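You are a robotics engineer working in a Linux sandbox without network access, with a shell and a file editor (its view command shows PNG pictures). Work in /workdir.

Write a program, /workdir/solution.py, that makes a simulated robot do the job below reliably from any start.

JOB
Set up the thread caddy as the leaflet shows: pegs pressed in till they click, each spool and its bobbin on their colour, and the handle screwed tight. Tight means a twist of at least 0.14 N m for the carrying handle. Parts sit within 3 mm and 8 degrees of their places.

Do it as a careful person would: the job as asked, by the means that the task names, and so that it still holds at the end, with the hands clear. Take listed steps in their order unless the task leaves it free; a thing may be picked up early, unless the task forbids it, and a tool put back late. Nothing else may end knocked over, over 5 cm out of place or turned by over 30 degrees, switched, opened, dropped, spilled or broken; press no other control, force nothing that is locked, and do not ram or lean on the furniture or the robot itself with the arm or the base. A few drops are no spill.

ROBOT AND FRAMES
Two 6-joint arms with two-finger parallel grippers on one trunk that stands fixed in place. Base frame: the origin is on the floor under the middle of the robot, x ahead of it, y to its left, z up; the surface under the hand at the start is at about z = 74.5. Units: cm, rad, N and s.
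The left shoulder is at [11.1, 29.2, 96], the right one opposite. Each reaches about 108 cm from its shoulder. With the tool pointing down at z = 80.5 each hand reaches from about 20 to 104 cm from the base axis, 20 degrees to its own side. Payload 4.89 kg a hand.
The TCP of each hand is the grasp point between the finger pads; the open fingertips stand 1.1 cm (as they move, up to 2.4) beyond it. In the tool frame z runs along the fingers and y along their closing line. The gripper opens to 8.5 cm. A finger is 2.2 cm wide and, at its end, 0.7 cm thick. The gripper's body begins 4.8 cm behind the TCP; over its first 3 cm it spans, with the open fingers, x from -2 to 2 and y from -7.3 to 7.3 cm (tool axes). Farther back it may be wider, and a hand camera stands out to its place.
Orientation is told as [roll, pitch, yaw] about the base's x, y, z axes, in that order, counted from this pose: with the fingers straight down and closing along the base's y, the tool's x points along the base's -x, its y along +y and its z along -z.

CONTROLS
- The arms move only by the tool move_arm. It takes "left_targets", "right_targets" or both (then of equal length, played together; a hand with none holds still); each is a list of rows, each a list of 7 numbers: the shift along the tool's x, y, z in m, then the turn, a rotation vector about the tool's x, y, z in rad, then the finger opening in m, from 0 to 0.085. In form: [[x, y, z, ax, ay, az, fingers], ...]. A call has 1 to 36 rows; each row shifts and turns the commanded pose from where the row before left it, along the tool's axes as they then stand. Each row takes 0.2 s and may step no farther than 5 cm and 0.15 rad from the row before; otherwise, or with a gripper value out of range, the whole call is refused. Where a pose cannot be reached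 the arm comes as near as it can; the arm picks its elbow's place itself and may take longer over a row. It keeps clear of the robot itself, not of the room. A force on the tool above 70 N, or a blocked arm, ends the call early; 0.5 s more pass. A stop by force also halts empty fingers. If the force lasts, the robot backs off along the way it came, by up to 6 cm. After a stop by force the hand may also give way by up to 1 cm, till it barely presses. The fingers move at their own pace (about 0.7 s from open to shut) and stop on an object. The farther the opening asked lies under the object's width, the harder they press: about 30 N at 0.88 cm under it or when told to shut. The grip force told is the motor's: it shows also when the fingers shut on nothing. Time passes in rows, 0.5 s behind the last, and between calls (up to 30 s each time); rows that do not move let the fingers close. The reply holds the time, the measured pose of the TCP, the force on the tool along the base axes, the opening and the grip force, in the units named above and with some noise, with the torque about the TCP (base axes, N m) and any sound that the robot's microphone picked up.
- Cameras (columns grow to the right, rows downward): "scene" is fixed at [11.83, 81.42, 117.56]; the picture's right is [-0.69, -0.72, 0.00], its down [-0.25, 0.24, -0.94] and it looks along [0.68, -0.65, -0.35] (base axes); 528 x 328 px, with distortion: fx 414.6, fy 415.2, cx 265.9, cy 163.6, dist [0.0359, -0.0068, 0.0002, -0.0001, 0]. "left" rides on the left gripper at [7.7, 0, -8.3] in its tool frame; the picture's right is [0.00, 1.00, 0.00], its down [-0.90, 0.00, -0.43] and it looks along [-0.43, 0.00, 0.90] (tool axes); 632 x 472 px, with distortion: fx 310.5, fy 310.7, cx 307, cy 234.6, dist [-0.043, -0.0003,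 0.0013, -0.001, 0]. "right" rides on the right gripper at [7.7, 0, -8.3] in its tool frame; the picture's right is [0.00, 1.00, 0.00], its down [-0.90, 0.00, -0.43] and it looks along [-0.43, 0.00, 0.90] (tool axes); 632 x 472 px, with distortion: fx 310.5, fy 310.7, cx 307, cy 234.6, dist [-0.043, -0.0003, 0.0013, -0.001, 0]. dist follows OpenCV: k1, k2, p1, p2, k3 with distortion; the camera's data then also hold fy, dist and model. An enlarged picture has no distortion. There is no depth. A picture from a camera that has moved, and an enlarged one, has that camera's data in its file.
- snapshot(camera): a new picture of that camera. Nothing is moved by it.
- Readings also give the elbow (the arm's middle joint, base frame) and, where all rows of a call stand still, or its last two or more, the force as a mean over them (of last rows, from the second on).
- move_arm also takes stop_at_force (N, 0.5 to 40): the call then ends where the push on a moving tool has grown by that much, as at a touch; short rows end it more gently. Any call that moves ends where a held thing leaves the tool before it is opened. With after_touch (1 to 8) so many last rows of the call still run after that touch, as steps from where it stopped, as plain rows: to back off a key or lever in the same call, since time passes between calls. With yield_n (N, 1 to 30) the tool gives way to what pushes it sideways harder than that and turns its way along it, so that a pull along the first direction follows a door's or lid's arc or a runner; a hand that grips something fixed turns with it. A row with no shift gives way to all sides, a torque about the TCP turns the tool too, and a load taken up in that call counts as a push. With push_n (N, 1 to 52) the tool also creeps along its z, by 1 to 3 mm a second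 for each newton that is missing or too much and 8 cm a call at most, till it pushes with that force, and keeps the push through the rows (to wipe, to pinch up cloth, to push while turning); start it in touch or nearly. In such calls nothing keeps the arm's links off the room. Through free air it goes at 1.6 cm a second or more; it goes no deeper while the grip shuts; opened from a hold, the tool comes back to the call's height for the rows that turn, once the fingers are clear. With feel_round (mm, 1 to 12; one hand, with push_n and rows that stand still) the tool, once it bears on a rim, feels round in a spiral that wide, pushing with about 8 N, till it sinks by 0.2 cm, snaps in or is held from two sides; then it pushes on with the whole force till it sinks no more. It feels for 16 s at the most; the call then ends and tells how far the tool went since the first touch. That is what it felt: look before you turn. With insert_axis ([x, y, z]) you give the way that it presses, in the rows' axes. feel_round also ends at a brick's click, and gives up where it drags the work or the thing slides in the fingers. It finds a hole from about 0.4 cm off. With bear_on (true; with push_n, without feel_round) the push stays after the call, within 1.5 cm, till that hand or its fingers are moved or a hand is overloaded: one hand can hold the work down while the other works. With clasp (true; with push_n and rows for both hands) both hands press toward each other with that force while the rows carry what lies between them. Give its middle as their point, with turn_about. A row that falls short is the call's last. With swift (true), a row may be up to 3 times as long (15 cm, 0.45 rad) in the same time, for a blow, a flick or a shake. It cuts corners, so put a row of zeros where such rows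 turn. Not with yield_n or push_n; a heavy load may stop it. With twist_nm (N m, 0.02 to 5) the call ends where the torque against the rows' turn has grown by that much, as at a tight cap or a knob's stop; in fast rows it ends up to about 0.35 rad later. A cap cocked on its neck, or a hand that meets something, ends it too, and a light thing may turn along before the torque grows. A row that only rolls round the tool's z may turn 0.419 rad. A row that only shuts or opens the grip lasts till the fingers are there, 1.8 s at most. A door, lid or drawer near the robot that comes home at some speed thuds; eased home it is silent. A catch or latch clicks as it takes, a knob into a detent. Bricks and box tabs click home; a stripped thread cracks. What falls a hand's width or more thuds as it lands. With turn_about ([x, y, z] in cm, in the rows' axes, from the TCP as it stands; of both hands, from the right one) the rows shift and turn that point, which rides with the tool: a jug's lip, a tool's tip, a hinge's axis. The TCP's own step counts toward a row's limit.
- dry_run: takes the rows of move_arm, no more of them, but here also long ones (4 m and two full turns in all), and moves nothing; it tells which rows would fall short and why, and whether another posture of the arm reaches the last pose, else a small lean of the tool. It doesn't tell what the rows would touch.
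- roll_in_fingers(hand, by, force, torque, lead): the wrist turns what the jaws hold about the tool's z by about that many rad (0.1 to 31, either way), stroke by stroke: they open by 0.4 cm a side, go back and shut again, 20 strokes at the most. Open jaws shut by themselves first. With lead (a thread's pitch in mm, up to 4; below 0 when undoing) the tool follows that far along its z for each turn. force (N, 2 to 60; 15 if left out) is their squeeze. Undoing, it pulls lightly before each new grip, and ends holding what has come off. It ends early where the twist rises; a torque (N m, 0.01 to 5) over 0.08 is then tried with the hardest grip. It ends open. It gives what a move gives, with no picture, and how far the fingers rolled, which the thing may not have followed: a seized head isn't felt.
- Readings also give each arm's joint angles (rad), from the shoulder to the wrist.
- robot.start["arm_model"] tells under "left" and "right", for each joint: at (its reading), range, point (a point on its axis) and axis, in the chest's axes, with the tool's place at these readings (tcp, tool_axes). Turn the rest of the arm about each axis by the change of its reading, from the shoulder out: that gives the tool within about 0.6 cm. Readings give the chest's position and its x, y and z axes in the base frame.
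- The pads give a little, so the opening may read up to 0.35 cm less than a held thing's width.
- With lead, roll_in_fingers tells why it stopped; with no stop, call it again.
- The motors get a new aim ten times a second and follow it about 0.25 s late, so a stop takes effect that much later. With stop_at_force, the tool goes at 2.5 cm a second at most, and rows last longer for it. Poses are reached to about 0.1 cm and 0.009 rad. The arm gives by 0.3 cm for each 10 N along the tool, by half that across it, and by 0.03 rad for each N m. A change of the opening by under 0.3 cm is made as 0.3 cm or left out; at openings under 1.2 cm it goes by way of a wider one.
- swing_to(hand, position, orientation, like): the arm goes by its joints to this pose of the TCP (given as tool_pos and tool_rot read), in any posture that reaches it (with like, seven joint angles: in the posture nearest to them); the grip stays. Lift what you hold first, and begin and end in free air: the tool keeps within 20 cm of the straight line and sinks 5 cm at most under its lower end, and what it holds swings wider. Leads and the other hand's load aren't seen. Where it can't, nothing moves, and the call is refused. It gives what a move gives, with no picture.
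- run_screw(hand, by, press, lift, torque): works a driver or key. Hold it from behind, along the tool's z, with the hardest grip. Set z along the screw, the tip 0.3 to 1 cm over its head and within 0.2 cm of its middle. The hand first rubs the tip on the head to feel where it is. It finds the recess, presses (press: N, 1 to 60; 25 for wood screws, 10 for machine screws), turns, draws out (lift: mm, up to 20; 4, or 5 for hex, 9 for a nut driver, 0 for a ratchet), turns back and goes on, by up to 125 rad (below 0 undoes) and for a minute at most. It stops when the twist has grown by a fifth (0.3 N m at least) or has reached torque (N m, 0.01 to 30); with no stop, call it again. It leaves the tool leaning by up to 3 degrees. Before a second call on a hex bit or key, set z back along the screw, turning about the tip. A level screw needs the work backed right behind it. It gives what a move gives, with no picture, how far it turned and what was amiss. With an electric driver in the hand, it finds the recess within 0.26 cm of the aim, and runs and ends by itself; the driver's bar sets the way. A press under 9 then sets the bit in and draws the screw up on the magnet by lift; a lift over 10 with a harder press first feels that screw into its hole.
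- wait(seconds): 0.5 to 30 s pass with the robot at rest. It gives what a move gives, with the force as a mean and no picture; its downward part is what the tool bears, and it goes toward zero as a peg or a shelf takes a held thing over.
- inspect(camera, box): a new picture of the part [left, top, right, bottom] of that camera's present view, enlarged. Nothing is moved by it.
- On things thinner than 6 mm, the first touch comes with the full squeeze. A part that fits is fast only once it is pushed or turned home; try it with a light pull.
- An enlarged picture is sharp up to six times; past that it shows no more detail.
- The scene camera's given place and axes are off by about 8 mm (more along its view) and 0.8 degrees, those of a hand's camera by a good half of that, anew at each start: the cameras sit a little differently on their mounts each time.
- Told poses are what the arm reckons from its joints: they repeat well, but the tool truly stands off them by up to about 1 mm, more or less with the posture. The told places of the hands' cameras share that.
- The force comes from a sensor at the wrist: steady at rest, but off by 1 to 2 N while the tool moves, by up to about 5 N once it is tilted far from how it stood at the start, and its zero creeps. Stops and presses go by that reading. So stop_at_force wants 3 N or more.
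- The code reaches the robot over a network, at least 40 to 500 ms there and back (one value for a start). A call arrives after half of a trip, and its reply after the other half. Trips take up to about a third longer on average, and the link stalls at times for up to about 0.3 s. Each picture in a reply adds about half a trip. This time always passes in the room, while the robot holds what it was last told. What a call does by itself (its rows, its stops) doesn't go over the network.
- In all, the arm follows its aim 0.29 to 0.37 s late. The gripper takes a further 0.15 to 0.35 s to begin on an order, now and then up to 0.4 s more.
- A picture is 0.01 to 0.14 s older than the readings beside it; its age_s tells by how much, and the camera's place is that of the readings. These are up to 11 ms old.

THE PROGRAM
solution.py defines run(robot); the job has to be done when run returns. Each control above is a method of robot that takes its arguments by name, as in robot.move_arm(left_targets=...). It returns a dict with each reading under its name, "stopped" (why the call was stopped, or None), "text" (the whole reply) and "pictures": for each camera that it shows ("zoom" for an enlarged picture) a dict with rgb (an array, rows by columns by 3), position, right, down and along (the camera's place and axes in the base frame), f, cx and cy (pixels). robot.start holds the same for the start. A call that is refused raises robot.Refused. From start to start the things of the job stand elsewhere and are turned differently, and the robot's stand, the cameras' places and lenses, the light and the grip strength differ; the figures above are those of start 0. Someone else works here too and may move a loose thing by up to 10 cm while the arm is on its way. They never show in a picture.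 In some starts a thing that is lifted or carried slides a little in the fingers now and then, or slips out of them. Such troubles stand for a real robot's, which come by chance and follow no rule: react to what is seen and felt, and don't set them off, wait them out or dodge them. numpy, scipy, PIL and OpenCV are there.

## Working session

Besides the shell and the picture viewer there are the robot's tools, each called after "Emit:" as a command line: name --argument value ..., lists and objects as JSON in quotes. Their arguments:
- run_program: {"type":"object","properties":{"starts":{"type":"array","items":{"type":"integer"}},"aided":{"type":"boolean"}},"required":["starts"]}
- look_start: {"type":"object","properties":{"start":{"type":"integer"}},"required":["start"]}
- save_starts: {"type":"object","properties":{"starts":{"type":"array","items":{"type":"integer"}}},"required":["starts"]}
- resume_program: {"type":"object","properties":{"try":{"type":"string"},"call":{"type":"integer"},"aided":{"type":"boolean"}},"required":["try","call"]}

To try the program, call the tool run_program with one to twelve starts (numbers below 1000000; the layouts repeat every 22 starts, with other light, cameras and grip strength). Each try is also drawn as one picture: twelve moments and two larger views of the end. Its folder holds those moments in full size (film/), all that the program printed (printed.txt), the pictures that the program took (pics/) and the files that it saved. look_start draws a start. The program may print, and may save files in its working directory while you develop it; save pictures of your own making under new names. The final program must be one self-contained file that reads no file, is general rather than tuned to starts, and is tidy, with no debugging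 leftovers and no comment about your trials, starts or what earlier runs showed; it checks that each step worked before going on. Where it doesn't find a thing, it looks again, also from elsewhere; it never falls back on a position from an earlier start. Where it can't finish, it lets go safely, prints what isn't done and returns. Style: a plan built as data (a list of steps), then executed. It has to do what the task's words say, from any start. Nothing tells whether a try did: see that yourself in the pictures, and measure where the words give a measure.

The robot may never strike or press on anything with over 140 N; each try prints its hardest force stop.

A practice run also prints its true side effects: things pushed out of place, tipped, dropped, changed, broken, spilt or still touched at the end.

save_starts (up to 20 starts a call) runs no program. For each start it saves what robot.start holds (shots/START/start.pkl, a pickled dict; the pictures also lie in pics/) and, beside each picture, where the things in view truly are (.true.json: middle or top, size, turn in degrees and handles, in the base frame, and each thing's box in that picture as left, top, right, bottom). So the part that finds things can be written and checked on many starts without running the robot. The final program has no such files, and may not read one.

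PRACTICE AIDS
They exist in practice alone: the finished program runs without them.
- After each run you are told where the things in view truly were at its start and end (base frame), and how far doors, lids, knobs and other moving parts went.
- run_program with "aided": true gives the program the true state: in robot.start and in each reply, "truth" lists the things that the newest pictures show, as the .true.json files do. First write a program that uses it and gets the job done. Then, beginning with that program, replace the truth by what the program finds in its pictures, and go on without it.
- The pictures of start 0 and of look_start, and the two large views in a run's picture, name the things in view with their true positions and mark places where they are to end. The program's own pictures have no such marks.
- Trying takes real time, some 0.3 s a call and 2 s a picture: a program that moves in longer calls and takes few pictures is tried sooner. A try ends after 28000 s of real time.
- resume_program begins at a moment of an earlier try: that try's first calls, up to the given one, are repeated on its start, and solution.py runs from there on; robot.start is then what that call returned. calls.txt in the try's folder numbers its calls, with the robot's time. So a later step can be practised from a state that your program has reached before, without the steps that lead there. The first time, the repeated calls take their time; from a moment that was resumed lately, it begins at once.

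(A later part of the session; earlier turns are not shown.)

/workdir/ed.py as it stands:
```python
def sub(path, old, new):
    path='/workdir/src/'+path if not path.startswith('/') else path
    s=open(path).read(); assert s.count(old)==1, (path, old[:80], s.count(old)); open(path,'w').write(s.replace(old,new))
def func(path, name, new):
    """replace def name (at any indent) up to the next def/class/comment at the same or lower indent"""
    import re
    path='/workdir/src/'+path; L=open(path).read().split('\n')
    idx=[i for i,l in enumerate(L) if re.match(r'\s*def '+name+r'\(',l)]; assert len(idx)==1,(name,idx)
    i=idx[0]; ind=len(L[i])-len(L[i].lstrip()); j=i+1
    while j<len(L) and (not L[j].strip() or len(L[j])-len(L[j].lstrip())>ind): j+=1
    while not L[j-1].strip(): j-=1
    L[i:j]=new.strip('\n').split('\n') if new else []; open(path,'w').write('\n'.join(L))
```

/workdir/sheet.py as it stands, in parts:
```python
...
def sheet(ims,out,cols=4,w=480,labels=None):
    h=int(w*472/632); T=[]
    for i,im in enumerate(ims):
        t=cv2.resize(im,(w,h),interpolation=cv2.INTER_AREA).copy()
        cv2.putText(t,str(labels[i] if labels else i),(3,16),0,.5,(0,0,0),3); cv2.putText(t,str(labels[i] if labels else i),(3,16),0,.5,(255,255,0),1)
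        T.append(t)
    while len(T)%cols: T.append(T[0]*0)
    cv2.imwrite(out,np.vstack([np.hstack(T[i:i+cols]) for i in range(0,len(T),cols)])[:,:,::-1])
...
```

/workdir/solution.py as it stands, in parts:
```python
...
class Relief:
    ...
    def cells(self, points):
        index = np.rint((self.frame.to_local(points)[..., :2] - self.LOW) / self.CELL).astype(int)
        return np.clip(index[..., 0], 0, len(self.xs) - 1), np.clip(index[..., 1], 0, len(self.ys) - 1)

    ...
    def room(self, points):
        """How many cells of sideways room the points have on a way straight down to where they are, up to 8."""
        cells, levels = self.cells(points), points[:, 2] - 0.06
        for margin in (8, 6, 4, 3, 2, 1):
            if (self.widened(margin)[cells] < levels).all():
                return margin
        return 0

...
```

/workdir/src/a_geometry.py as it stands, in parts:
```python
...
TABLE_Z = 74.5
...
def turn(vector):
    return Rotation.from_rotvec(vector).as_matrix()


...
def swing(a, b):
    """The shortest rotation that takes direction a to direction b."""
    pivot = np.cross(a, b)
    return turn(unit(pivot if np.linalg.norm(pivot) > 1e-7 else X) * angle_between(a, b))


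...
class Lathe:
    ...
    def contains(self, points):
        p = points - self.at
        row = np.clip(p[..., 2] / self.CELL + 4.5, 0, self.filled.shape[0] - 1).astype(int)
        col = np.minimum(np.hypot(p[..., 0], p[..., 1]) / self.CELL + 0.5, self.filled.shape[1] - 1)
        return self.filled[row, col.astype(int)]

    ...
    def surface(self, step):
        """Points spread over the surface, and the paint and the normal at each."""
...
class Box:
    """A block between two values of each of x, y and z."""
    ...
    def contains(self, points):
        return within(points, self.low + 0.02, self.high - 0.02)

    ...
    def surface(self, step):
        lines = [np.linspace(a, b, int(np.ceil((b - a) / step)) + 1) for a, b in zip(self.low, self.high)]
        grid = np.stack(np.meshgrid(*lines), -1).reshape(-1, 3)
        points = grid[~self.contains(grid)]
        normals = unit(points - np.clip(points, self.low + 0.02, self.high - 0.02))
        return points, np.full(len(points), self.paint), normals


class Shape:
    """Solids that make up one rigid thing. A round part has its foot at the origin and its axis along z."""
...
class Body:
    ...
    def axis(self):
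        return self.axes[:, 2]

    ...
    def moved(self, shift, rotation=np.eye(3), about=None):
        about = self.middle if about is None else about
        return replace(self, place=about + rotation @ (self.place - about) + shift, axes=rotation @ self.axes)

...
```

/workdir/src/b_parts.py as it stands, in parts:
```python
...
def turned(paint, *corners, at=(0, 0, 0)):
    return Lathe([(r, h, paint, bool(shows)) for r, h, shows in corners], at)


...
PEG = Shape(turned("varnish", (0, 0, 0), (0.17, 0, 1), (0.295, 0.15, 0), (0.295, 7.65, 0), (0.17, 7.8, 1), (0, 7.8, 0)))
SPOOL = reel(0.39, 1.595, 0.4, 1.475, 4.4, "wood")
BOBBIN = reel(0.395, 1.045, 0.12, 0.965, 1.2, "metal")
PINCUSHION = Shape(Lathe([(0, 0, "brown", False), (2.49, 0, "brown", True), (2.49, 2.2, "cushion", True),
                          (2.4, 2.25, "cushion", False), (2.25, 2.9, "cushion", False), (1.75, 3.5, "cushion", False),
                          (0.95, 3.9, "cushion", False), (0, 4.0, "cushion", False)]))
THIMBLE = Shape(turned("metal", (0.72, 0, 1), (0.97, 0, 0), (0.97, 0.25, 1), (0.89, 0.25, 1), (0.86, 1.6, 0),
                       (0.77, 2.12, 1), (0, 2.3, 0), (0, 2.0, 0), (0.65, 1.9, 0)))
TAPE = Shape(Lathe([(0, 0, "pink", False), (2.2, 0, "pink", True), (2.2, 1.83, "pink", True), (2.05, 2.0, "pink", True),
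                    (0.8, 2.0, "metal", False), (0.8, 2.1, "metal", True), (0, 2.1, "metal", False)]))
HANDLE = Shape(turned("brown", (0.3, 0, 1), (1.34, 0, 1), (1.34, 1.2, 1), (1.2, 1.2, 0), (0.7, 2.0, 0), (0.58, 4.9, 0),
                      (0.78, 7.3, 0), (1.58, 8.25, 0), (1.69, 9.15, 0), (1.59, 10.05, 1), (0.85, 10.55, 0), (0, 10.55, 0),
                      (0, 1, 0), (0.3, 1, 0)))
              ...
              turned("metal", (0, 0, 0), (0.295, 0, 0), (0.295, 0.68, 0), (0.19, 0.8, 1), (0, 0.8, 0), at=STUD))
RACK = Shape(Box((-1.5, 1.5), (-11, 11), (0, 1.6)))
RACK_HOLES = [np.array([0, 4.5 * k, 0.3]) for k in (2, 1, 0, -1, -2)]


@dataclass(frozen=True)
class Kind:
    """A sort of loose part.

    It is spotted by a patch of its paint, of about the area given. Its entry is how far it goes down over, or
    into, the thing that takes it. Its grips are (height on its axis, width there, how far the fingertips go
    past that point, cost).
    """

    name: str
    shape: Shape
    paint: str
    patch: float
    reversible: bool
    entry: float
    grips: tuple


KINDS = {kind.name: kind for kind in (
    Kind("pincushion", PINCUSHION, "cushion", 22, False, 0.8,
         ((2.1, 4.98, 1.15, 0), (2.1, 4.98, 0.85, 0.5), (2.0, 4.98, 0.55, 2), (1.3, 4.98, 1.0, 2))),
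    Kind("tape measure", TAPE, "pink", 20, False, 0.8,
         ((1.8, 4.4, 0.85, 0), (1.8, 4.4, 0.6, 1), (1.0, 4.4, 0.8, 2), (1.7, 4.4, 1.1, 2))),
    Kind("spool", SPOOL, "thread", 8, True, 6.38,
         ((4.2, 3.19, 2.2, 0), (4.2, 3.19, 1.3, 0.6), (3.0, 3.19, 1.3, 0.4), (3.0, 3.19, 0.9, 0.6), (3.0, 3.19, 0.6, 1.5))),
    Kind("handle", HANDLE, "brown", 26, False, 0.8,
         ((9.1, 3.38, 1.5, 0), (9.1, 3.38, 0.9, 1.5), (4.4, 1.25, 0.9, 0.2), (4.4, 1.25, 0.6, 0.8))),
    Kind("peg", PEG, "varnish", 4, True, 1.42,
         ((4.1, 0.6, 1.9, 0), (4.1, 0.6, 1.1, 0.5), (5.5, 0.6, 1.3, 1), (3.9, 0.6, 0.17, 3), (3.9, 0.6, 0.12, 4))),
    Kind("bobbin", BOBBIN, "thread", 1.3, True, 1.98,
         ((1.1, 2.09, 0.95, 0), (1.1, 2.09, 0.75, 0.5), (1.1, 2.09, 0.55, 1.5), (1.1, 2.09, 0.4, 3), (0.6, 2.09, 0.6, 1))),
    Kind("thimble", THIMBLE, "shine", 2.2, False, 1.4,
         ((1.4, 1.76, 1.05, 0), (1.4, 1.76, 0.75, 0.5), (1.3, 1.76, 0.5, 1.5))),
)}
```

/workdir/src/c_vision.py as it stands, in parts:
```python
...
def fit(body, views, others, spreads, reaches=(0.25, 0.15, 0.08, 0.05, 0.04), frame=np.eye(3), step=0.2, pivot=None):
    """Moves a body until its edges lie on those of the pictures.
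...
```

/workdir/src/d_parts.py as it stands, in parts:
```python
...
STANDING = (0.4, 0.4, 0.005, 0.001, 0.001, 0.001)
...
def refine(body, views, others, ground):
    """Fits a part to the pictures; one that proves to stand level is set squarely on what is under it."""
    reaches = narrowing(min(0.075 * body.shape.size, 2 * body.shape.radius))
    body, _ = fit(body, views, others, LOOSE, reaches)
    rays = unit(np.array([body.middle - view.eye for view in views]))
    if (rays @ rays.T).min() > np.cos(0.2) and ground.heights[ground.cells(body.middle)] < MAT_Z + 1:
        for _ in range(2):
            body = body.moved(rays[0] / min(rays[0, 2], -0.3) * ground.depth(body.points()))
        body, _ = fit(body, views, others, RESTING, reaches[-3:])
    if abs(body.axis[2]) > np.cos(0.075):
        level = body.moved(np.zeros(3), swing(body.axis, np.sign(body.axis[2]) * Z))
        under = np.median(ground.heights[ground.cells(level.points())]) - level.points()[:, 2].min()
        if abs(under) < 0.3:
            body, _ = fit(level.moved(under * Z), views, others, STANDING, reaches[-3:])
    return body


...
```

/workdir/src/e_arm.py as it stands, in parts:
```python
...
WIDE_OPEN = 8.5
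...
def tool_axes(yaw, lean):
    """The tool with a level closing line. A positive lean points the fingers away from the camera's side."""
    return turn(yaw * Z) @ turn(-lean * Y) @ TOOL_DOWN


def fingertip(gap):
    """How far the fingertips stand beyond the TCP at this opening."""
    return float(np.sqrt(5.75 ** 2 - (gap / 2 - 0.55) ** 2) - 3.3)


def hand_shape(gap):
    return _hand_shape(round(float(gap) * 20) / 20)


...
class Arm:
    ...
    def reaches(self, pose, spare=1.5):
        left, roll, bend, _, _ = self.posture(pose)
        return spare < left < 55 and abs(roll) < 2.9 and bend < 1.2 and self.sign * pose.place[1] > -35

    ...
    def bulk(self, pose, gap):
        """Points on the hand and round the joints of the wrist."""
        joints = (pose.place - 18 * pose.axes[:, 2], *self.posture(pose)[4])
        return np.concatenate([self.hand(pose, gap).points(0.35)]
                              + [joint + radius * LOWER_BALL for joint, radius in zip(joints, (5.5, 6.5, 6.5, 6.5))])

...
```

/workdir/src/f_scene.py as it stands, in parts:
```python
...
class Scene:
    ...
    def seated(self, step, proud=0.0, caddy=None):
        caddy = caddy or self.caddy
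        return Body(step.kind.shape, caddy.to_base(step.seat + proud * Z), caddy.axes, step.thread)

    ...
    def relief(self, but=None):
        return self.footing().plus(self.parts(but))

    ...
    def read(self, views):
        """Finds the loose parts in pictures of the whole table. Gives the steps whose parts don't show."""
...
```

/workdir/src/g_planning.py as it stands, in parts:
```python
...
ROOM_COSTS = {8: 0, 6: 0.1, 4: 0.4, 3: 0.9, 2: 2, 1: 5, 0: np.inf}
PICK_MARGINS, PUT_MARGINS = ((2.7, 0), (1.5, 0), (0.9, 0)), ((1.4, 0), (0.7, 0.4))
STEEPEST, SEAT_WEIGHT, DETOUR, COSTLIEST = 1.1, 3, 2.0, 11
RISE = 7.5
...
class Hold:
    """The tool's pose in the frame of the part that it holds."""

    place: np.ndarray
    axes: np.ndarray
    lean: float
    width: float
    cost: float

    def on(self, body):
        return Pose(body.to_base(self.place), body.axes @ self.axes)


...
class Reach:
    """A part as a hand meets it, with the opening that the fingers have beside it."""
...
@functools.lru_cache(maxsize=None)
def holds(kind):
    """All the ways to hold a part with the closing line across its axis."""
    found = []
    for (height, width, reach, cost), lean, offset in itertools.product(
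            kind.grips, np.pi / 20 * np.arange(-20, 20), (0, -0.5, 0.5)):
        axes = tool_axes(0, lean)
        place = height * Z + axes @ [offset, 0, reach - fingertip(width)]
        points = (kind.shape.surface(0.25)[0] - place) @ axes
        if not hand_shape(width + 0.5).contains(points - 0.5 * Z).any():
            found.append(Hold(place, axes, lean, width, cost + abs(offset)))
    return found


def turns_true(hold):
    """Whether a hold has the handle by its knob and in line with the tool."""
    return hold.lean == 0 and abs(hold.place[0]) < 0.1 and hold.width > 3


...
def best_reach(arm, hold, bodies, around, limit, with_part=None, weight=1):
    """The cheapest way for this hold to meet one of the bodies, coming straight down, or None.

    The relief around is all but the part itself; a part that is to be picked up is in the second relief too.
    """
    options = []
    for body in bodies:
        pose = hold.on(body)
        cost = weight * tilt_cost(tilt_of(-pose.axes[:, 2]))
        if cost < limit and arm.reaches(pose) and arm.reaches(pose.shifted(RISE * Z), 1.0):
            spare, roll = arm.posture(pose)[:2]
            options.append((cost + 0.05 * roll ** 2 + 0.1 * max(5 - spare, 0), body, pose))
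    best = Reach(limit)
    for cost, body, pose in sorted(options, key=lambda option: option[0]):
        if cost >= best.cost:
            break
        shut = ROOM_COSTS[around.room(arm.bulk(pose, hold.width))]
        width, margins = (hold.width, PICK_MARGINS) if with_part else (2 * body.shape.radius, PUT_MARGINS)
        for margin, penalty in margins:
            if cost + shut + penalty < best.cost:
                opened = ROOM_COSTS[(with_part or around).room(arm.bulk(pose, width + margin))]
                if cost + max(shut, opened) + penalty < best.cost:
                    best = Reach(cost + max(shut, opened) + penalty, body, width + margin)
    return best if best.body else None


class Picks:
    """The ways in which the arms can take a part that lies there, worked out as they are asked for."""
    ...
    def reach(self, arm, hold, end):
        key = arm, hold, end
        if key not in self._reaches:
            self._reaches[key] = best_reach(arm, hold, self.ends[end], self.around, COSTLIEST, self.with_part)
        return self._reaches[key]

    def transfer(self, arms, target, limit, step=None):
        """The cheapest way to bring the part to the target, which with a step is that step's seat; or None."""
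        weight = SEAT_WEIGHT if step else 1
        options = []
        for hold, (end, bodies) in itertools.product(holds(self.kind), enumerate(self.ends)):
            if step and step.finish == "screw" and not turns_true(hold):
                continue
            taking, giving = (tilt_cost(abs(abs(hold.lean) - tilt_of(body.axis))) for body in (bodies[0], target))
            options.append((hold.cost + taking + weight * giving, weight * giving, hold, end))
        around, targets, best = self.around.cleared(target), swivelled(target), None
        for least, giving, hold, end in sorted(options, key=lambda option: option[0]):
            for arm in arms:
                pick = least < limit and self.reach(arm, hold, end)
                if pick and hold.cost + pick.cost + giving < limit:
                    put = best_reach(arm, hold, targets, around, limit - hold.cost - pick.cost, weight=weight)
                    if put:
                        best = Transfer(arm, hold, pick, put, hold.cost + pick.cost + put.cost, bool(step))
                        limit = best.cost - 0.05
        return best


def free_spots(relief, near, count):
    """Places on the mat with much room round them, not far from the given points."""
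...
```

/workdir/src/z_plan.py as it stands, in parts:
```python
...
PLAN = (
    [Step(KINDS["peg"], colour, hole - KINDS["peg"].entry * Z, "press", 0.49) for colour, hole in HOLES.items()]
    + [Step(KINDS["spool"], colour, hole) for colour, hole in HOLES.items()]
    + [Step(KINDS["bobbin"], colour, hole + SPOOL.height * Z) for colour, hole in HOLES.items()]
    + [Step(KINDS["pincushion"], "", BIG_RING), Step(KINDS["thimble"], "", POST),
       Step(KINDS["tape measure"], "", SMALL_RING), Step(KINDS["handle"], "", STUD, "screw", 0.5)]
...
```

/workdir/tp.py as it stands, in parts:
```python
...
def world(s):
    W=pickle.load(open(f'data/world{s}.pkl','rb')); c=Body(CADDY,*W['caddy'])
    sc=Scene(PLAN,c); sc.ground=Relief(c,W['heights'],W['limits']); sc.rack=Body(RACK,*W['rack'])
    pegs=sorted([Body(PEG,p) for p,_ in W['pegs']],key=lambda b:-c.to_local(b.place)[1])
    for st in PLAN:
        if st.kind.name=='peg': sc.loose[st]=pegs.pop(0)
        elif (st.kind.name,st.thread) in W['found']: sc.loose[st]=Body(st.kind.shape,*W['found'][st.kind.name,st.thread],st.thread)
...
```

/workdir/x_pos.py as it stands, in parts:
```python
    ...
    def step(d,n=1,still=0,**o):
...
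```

View /workdir/v/s.png

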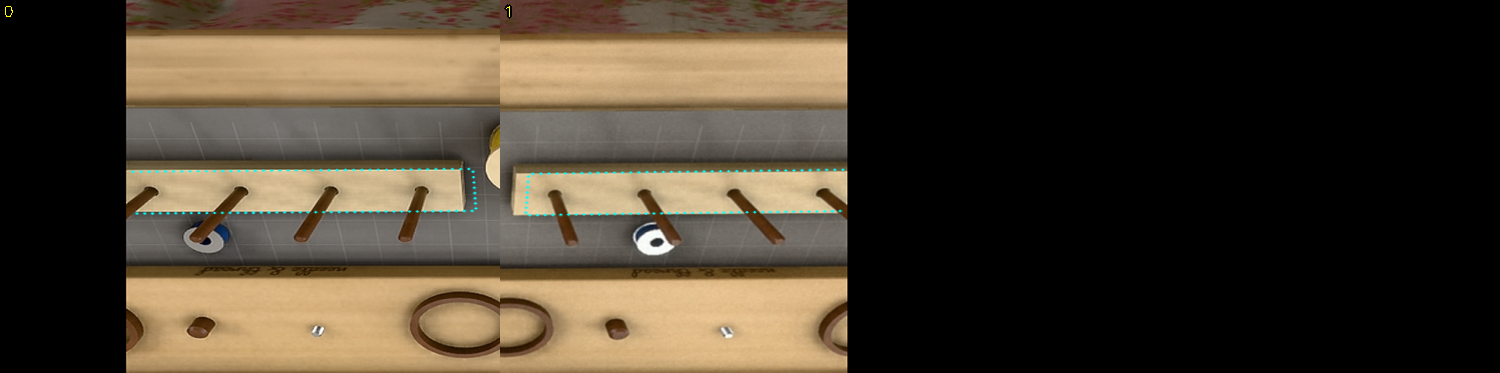

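```bash
cd /workdir && export OMP_NUM_THREADS=1 OPENBLAS_NUM_THREADS=1 && python - <<'E'
from ed import *
sub('b_parts.py','''RACK = Shape(Box((-1.5, 1.5), (-11, 11), (0, 1.6)))
RACK_HOLES = [np.array([0, 4.5 * k, 0.3]) for k in (2, 1, 0, -1, -2)]
''','''RACK_HOLES = [np.array([0, 4.5 * k, 1.6]) for k in (2, 1, 0, -1, -2)]
RACK_DEPTH = 1.3
RACK = Shape(Box((-1.5, 1.5), (-11, 11), (0, 1.6)),
             *[turned("hole", (0, 0, 0), (0.33, 0, 0), (0.33, 0.02, 1), (0, 0.02, 0), at=hole) for hole in RACK_HOLES])
''')
s=open('src/b_parts.py').read()
s=s[:s.index('@dataclass(frozen=True)\nclass Kind')]+'''@dataclass(frozen=True)
class Grip:
    """A place to take a part: the height on its axis, the width there, and how far the fingertips go past that point.

    The fingers may be set off by the offsets, to either side. They close across the axis, or else endwise.
    """

    height: float
    width: float
    reach: float
    cost: float
    offsets: tuple = (0, 0.5)
    endwise: bool = False


@dataclass(frozen=True)
class Kind:
    """A sort of loose part.

    It is spotted by a patch of its paint, of about the area given. Its entry is how far it goes down over, or
    into, the thing that takes it.
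    """

    name: str
    shape: Shape
    paint: str
    patch: float
    reversible: bool
    entry: float
    grips: tuple


KINDS = {kind.name: kind for kind in (
    Kind("pincushion", PINCUSHION, "cushion", 22, False, 0.8, (
        Grip(2.1, 4.98, 1.15, 0), Grip(2.1, 4.98, 0.85, 0.5), Grip(2.0, 4.98, 0.55, 2), Grip(1.3, 4.98, 1.0, 2),
        Grip(0.8, 4.98, 0.55, 3))),
    Kind("tape measure", TAPE, "pink", 20, False, 0.8, (
        Grip(1.8, 4.4, 0.85, 0), Grip(1.8, 4.4, 0.6, 1), Grip(1.0, 4.4, 0.8, 2), Grip(1.7, 4.4, 1.1, 2),
        Grip(0.4, 4.4, 0.6, 3))),
    Kind("spool", SPOOL, "thread", 8, True, 6.38, (
        Grip(4.2, 3.19, 2.2, 0), Grip(4.2, 3.19, 1.3, 0.6), Grip(3.0, 3.19, 1.3, 0.4), Grip(3.0, 3.19, 0.9, 0.6),
        Grip(3.0, 3.19, 0.6, 1.5), Grip(4.2, 3.19, 0.25, 5), Grip(2.2, 4.4, 0.9, 1, endwise=True),
        Grip(2.2, 4.4, -0.7, 3, endwise=True))),
    Kind("handle", HANDLE, "brown", 26, False, 0.8, (
        Grip(9.1, 3.38, 1.5, 0), Grip(9.1, 3.38, 0.9, 1.5), Grip(4.4, 1.25, 0.9, 0.2), Grip(4.4, 1.25, 0.6, 0.8),
        Grip(6.3, 1.45, 0.6, 2), Grip(0.6, 2.68, 0.9, 4))),
    Kind("peg", PEG, "varnish", 4, True, 1.42, (
        Grip(4.1, 0.6, 1.9, 0), Grip(4.1, 0.6, 1.1, 0.5), Grip(5.5, 0.6, 1.3, 1), Grip(5.5, 0.6, 0.6, 1.2),
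        Grip(7.0, 0.6, 0.6, 2), Grip(3.9, 0.6, 0.14, 2, (0, 0.95)), Grip(5.5, 0.6, 0.14, 2.5, (0, 0.95)),
        Grip(7.0, 0.6, 0.14, 4, (0, 0.95)), Grip(3.9, 0.6, -0.05, 9, (0,)),
        Grip(3.9, 7.8, 0.18, 4, (0, 0.5, 0.8, 1.0), True))),
    Kind("bobbin", BOBBIN, "thread", 1.3, True, 1.98, (
        Grip(1.1, 2.09, 0.95, 0), Grip(1.1, 2.09, 0.75, 0.5), Grip(1.1, 2.09, 0.55, 1.5), Grip(1.1, 2.09, 0.4, 3),
        Grip(0.6, 2.09, 0.6, 1), Grip(1.1, 2.09, 0.2, 5), Grip(0.6, 1.2, 0.6, 1, endwise=True),
        Grip(0.6, 1.2, 0.1, 3, endwise=True))),
    Kind("thimble", THIMBLE, "shine", 2.2, False, 1.4, (
        Grip(1.4, 1.76, 1.05, 0), Grip(1.4, 1.76, 0.75, 0.5), Grip(1.3, 1.76, 0.5, 1.5), Grip(1.3, 1.76, 0.35, 2.5),
        Grip(0.8, 1.8, 0.35, 3), Grip(1.15, 2.3, 0.5, 3, endwise=True))),
)}
'''
s=s.replace(' Grip(3.9, 0.6, -0.05, 9, (0,)),\n       ','')
open('src/b_parts.py','w').write(s)
sub('g_planning.py','''    lean: float
    width: float
    cost: float
''','''    lean: float
    grip: Grip
    cost: float
''')
func('g_planning.py','holds','''
def holds(kind):
    """All the ways to hold a part."""
    found = []
    for grip in kind.grips:
        offsets = sorted({side * offset for offset in grip.offsets for side in (-1, 1)})
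        for lean, offset in itertools.product([np.pi / 2] if grip.endwise else np.pi / 20 * np.arange(-20, 20), offsets):
            axes = tool_axes(0, lean) @ turn(np.pi / 2 * grip.endwise * Z)
            place = grip.height * Z + axes @ [offset, 0, grip.reach - fingertip(grip.width)]
            points = (kind.shape.surface(0.25)[0] - place) @ axes
            if abs(offset * np.cos(lean)) < 0.8 and not hand_shape(grip.width + 0.5).contains(points - 0.5 * Z).any():
                found.append(Hold(place, axes, lean, grip, grip.cost + abs(offset)))
    return found
''')
sub('g_planning.py','hold.width > 3','hold.grip.width > 3')
sub('g_planning.py','''        shut = ROOM_COSTS[around.room(arm.bulk(pose, hold.width))]
        width, margins = (hold.width, PICK_MARGINS) if with_part else (2 * body.shape.radius, PUT_MARGINS)
        for margin, penalty in margins:
            if cost + shut + penalty < best.cost:
                opened = ROOM_COSTS[(with_part or around).room(arm.bulk(pose, width + margin))]
                if cost + max(shut, opened) + penalty < best.cost:
                    best = Reach(cost + max(shut, opened) + penalty, body, width + margin)''','''        shut = ROOM_COSTS[around.room(arm.bulk(pose, hold.grip.width))]
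        width = hold.grip.width if with_part or hold.grip.endwise else 2 * body.shape.radius
        for margin, penalty in PICK_MARGINS if with_part else PUT_MARGINS:
            if cost + shut + penalty < best.cost:
                opening = min(width + margin, WIDE_OPEN)
                opened = ROOM_COSTS[(with_part or around).room(arm.bulk(pose, opening))]
                if cost + max(shut, opened) + penalty < best.cost:
                    best = Reach(cost + max(shut, opened) + penalty, body, opening)''')
sub('g_planning.py','''            if step and step.finish == "screw" and not turns_true(hold):''','''            if step and (hold.grip.endwise or step.finish == "screw" and not turns_true(hold)):''')
sub('g_planning.py','1.1, 3, 2.0, 11','1.1, 3, 2.0, 16')
sub('d_parts.py','''    if abs(body.axis[2]) > np.cos(0.075):
        level = body.moved(np.zeros(3), swing(body.axis, np.sign(body.axis[2]) * Z))
        under = np.median(ground.heights[ground.cells(level.points())]) - level.points()[:, 2].min()
        if abs(under) < 0.3:
            body, _ = fit(level.moved(under * Z), views, others, STANDING, reaches[-3:])
    return body''','''    standing = abs(body.axis[2]) > np.cos(0.075)
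    if standing or abs(body.axis[2]) < 0.075:
        level = body.moved(np.zeros(3), swing(body.axis, np.sign(body.axis[2]) * Z)) if standing else body
        under = np.median(ground.heights[ground.cells(level.points())]) - level.points()[:, 2].min()
        if abs(under) < 0.3:
            body = level.moved(under * Z)
            return fit(body, views, others, STANDING, reaches[-3:])[0]
    return body''')
E
python tp.py
```

```text
0 5s med 0.1 bobg r>up[0.0 h0.0 p0.0/0.0 q0.0/0.0] l[0.0 h0.0 p0.0/0.0 q0.0/0.0] 1s | han l>up[5.5 h0.2 p1.2/0.4 q4.1/1.1] l[0.0 h0.0 p0.0/0.0 q0.0/0.0] 1s
1 9s med 0.2 spog l>up[5.4 h0.6 p2.4/0.7 q2.4/0.8] l[0.0 h0.0 p0.0/0.0 q0.0/0.0] 1s | boby r>up[0.0 h0.0 p0.0/0.0 q0.0/0.0] l[0.0 h0.0 p0.0/0.0 q0.0/0.0] 2s | han l>lie[3.5 h0.7 p2.4/0.2 q0.4/0.2] l>up[5.1 h0.2 p1.7/0.6 q3.2/0.9] l[0.0 h0.0 p0.0/0.0 q0.0/0.0] 2s
2 2s med 0.0 han l>up[8.6 h1.3 p3.2/0.5 q4.1/1.1] l[0.0 h0.0 p0.0/0.0 q0.0/0.0] 1s
3 8s med 0.5 spop l>up[0.0 h0.0 p0.0/0.0 q0.0/0.0] r[0.3 h0.0 p0.1/0.0 q0.2/0.0] 1s | boby r>up[0.1 h0.0 p0.1/0.0 q0.0/0.0] l[1.8 h0.5 p0.4/0.2 q0.9/0.2] 3s | bobg l[2.6 h0.5 p1.2/0.3 q0.9/0.2] 1s | han l>up[5.1 h0.2 p1.6/0.6 q3.2/0.9] l[0.0 h0.0 p0.0/0.0 q0.0/0.0] 0s
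4 3s med 0.0 boby l[3.2 h0.5 p2.7/0.8 q0.0/0.0] 1s | han l>lie[0.5 h0.2 p0.2/0.1 q0.1/0.0] l>up[5.1 h0.2 p1.7/0.6 q3.2/0.9] l[0.0 h0.0 p0.0/0.0 q0.0/0.0] 1s
5 2s med 0.0 bobb r[3.7 h1.0 p0.7/0.3 q2.0/0.3] 0s | han l>up[6.9 h0.2 p3.5/0.8 q3.2/0.9] l[0.0 h0.0 p0.0/0.0 q0.0/0.0] 1s
6 5s med 0.0 bobg r[3.7 h1.0 p0.7/0.3 q2.0/0.3] 0s | han l>lie[4.6 h4.0 p0.5/0.0 q0.1/0.0] l>up[5.1 h0.2 p1.7/0.6 q3.2/0.9] r[0.0 h0.0 p0.0/0.0 q0.0/0.0] 3s
7 4s med 0.0 pin l>up[2.7 h0.0 p1.0/0.3 q1.7/0.6] r[0.0 h0.0 p0.0/0.0 q0.0/0.0] 1s | han l>lie[0.2 h0.0 p0.2/0.0 q0.1/0.0] l>lie[0.2 h0.0 p0.2/0.0 q0.1/0.0] l>lie[0.2 h0.0 p0.2/0.0 q0.1/0.0] l>lie[0.2 h0.0 p0.2/0.0 q0.1/0.0] 2s
8 2s med 0.0 spop l>up[4.9 h0.4 p2.1/0.7 q2.4/0.8] r[0.0 h0.0 p0.0/0.0 q0.0/0.0] 1s | han l>up[5.1 h0.2 p1.7/0.6 q3.2/0.9] l[0.0 h0.0 p0.0/0.0 q0.0/0.0] 0s
9 13s med 0.2 bobr r>up[0.0 h0.0 p0.0/0.0 q0.0/0.0] l[0.0 h0.0 p0.0/0.0 q0.0/0.0] 4s | boby r>up[0.0 h0.0 p0.0/0.0 q0.0/0.0] l[0.0 h0.0 p0.0/0.0 q0.0/0.0] 3s | bobb r>up[0.0 h0.0 p0.0/0.0 q0.0/0.0] l[0.2 h0.0 p0.0/0.0 q0.2/0.0] 2s | tap r>up[1.4 h0.0 p0.7/0.3 q0.7/0.3] r[0.0 h0.0 p0.0/0.0 q0.0/0.0] 1s | han l>lie[0.3 h0.0 p0.2/0.1 q0.1/0.0] l>up[5.3 h0.2 p1.9/0.6 q3.2/0.9] l[0.0 h0.0 p0.0/0.0 q0.0/0.0] 1s
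10 3s med 0.0 han l>up[5.4 h0.2 p1.1/0.4 q4.1/1.1] l[0.0 h0.0 p0.0/0.0 q0.0/0.0] 0s
11 3s med 0.0 han l>up[11.8 h1.3 p6.4/0.5 q4.1/1.1] l[0.0 h0.0 p0.0/0.0 q0.0/0.0] 1s
12 3s med 0.2 han l>up[5.1 h0.2 p1.7/0.6 q3.2/0.9] l[0.0 h0.0 p0.0/0.0 q0.0/0.0] 0s
13 2s med 0.1 han l>up[5.1 h0.2 p1.7/0.6 q3.2/0.9] l[0.0 h0.0 p0.0/0.0 q0.0/0.0] 0s
14 4s med 0.1 spog l>up[0.0 h0.0 p0.0/0.0 q0.0/0.0] r[0.1 h0.0 p0.1/0.0 q0.0/0.0] 1s | han l>up[4.9 h0.5 p1.9/0.6 q2.5/0.8] l[0.3 h0.0 p0.1/0.0 q0.2/0.0] 0s
15 7s med 0.6 spop l>up[0.0 h0.0 p0.0/0.0 q0.0/0.0] r[1.3 h0.0 p0.4/0.2 q0.9/0.2] 3s | han l>up[5.1 h0.2 p1.7/0.6 q3.3/0.9] l[0.0 h0.0 p0.0/0.0 q0.0/0.0] 0s
16 5s med 0.0 spor l>up[5.9 h0.6 p1.2/0.5 q4.1/1.1] l[0.0 h0.0 p0.0/0.0 q0.0/0.0] 1s | spoy l>up[5.4 h0.6 p2.4/0.8 q2.4/0.8] l[0.0 h0.0 p0.0/0.0 q0.0/0.0] 1s | han l>up[5.5 h0.2 p2.1/0.6 q3.2/0.9] l[0.0 h0.0 p0.0/0.0 q0.0/0.0] 1s
17 6s med 0.2 boby r>up[0.9 h0.5 p0.1/0.1 q0.3/0.2] l[0.8 h0.5 p0.3/0.0 q0.0/0.0] 3s | thi r[3.8 h0.0 p1.7/0.3 q2.0/0.3] 0s | tap r>up[1.4 h0.0 p0.7/0.3 q0.7/0.3] r[0.2 h0.0 p0.2/0.0 q0.0/0.0] 1s | han l>up[4.9 h0.5 p2.0/0.7 q2.4/0.8] l[0.0 h0.0 p0.0/0.0 q0.0/0.0] 0s
18 2s med 0.0 han l>up[5.4 h0.2 p1.2/0.4 q4.1/1.1] l[0.0 h0.0 p0.0/0.0 q0.0/0.0] 0s
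19 6s med 0.1 spop l>up[5.5 h0.6 p2.5/0.8 q2.4/0.8] r[0.2 h0.0 p0.0/0.0 q0.2/0.0] 2s | boby r>up[0.3 h0.0 p0.3/0.1 q0.0/0.0] l[0.2 h0.0 p0.2/0.0 q0.0/0.0] 2s | han l>up[4.9 h0.5 p2.0/0.7 q2.4/0.8] l[0.0 h0.0 p0.0/0.0 q0.0/0.0] 0s
20 3s med 0.0 spoy l>up[5.5 h0.6 p2.5/0.8 q2.4/0.8] l[0.0 h0.0 p0.0/0.0 q0.0/0.0] 1s | han l>up[5.0 h0.2 p1.6/0.6 q3.2/0.9] l[0.0 h0.0 p0.0/0.0 q0.0/0.0] 0s
21 3s med 0.1 han l>up[5.1 h0.2 p1.7/0.6 q3.2/0.9] l[0.0 h0.0 p0.0/0.0 q0.0/0.0] 0s
```

```bash
cd /workdir && export OMP_NUM_THREADS=1 OPENBLAS_NUM_THREADS=1 && cat > t11.py <<'E'
from tp import *
ims=[]
def rel(r,marks=()):
    im=cv2.applyColorMap(np.clip((r.heights-TABLE_Z)/12*255,0,255).astype(np.uint8),cv2.COLORMAP_TURBO)[...,::-1].copy()
    for m in marks: i,j=r.cells(m); cv2.circle(im,(int(j),int(i)),4,(255,255,255),-1)
    return im[::-1,::-1]
if __name__=='__main__':
  for s in (7,4,9,11):
    sc,arms=world(s); st=PLAN[-1]
    for x in PLAN[:-1]: del sc.loose[x]; sc.done.append(x)
    b=sc.loose[st]; around=sc.relief(but=st); spots=free_spots(around,[sc.seated(st).place,b.middle],6); print(s,b.middle,b.axis,np.array(spots)[:,:2].round().tolist())
    P=Picks(st.kind,b,around); best={}
    for h in holds(st.kind):
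        r=P.reach(arms[1],h,0)
        if r: best[round(h.lean,2)]=min(best.get(round(h.lean,2),99),round(float(r.cost+h.cost),1))
    print({float(k):v for k,v in sorted(best.items())})
    ims.append(rel(sc.relief(),spots))
  sheet(ims,'v/s.png',2,800)
E
python t11.py
```

```text
7 [85.2  12.38 76.74] [ 0.82 -0.57  0.03] [[83.0, 8.0], [88.0, 13.0], [76.0, 9.0], [80.0, 15.0], [73.0, 16.0], [69.0, 8.0]]
{-2.51: 4.7, -2.36: 3.5, -2.2: 2.5, -2.04: 1.9, -1.88: 1.4, -1.73: 1.0, -1.57: 0.5, -1.41: 0.9, -1.26: 5.1, 1.26: 2.0, 1.41: 0.5, 1.57: 0.2, 1.73: 0.7, 1.88: 1.1, 2.04: 1.6, 2.2: 2.2, 2.36: 3.2}
4 [73.77 48.41 76.36] [ 0.75 -0.66 -0.06] [[65.0, 43.0], [58.0, 41.0], [64.0, 50.0], [56.0, 48.0], [51.0, 39.0], [49.0, 47.0]]
{-2.67: 6.8, -2.51: 6.6, -2.36: 3.1, -2.2: 2.5, -2.04: 2.0, -1.88: 1.5, -1.73: 1.5, -1.57: 2.5, -1.41: 6.0, 1.1: 6.8, 1.26: 5.0, 1.41: 1.3, 1.57: 0.4, 1.73: 0.5, 1.88: 1.4, 2.04: 1.8, 2.2: 2.4, 2.36: 3.0, 2.51: 7.6}
9 [87.87 43.55 76.41] [ 0.79  0.61 -0.06] [[80.0, 36.0], [73.0, 34.0], [79.0, 43.0], [71.0, 41.0], [66.0, 33.0], [64.0, 40.0]]
{-2.67: 8.7, -2.51: 4.2, -2.36: 3.3, -2.2: 2.7, -2.04: 1.9, -1.88: 1.2, -1.73: 0.8, -1.57: 0.7, -1.41: 1.1, -1.26: 5.3, 1.26: 4.9, 1.41: 0.7, 1.57: 0.2, 1.73: 0.3, 1.88: 0.8, 2.04: 1.6, 2.2: 2.3, 2.36: 3.0, 2.51: 5.3}
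11 [86.02 15.2  76.64] [ 0.45 -0.89  0.01] [[81.0, 17.0], [73.0, 17.0], [78.0, 23.0], [66.0, 17.0], [70.0, 24.0], [65.0, 29.0]]
{-2.51: 8.1, -2.36: 3.5, -2.2: 2.8, -2.04: 1.7, -1.88: 1.2, -1.73: 0.8, -1.57: 0.6, -1.41: 0.8, -1.26: 1.4, -1.1: 5.7, 1.1: 5.5, 1.26: 1.2, 1.41: 0.6, 1.57: 0.4, 1.73: 0.7, 1.88: 1.1, 2.04: 1.5, 2.2: 2.6, 2.36: 3.3}
```

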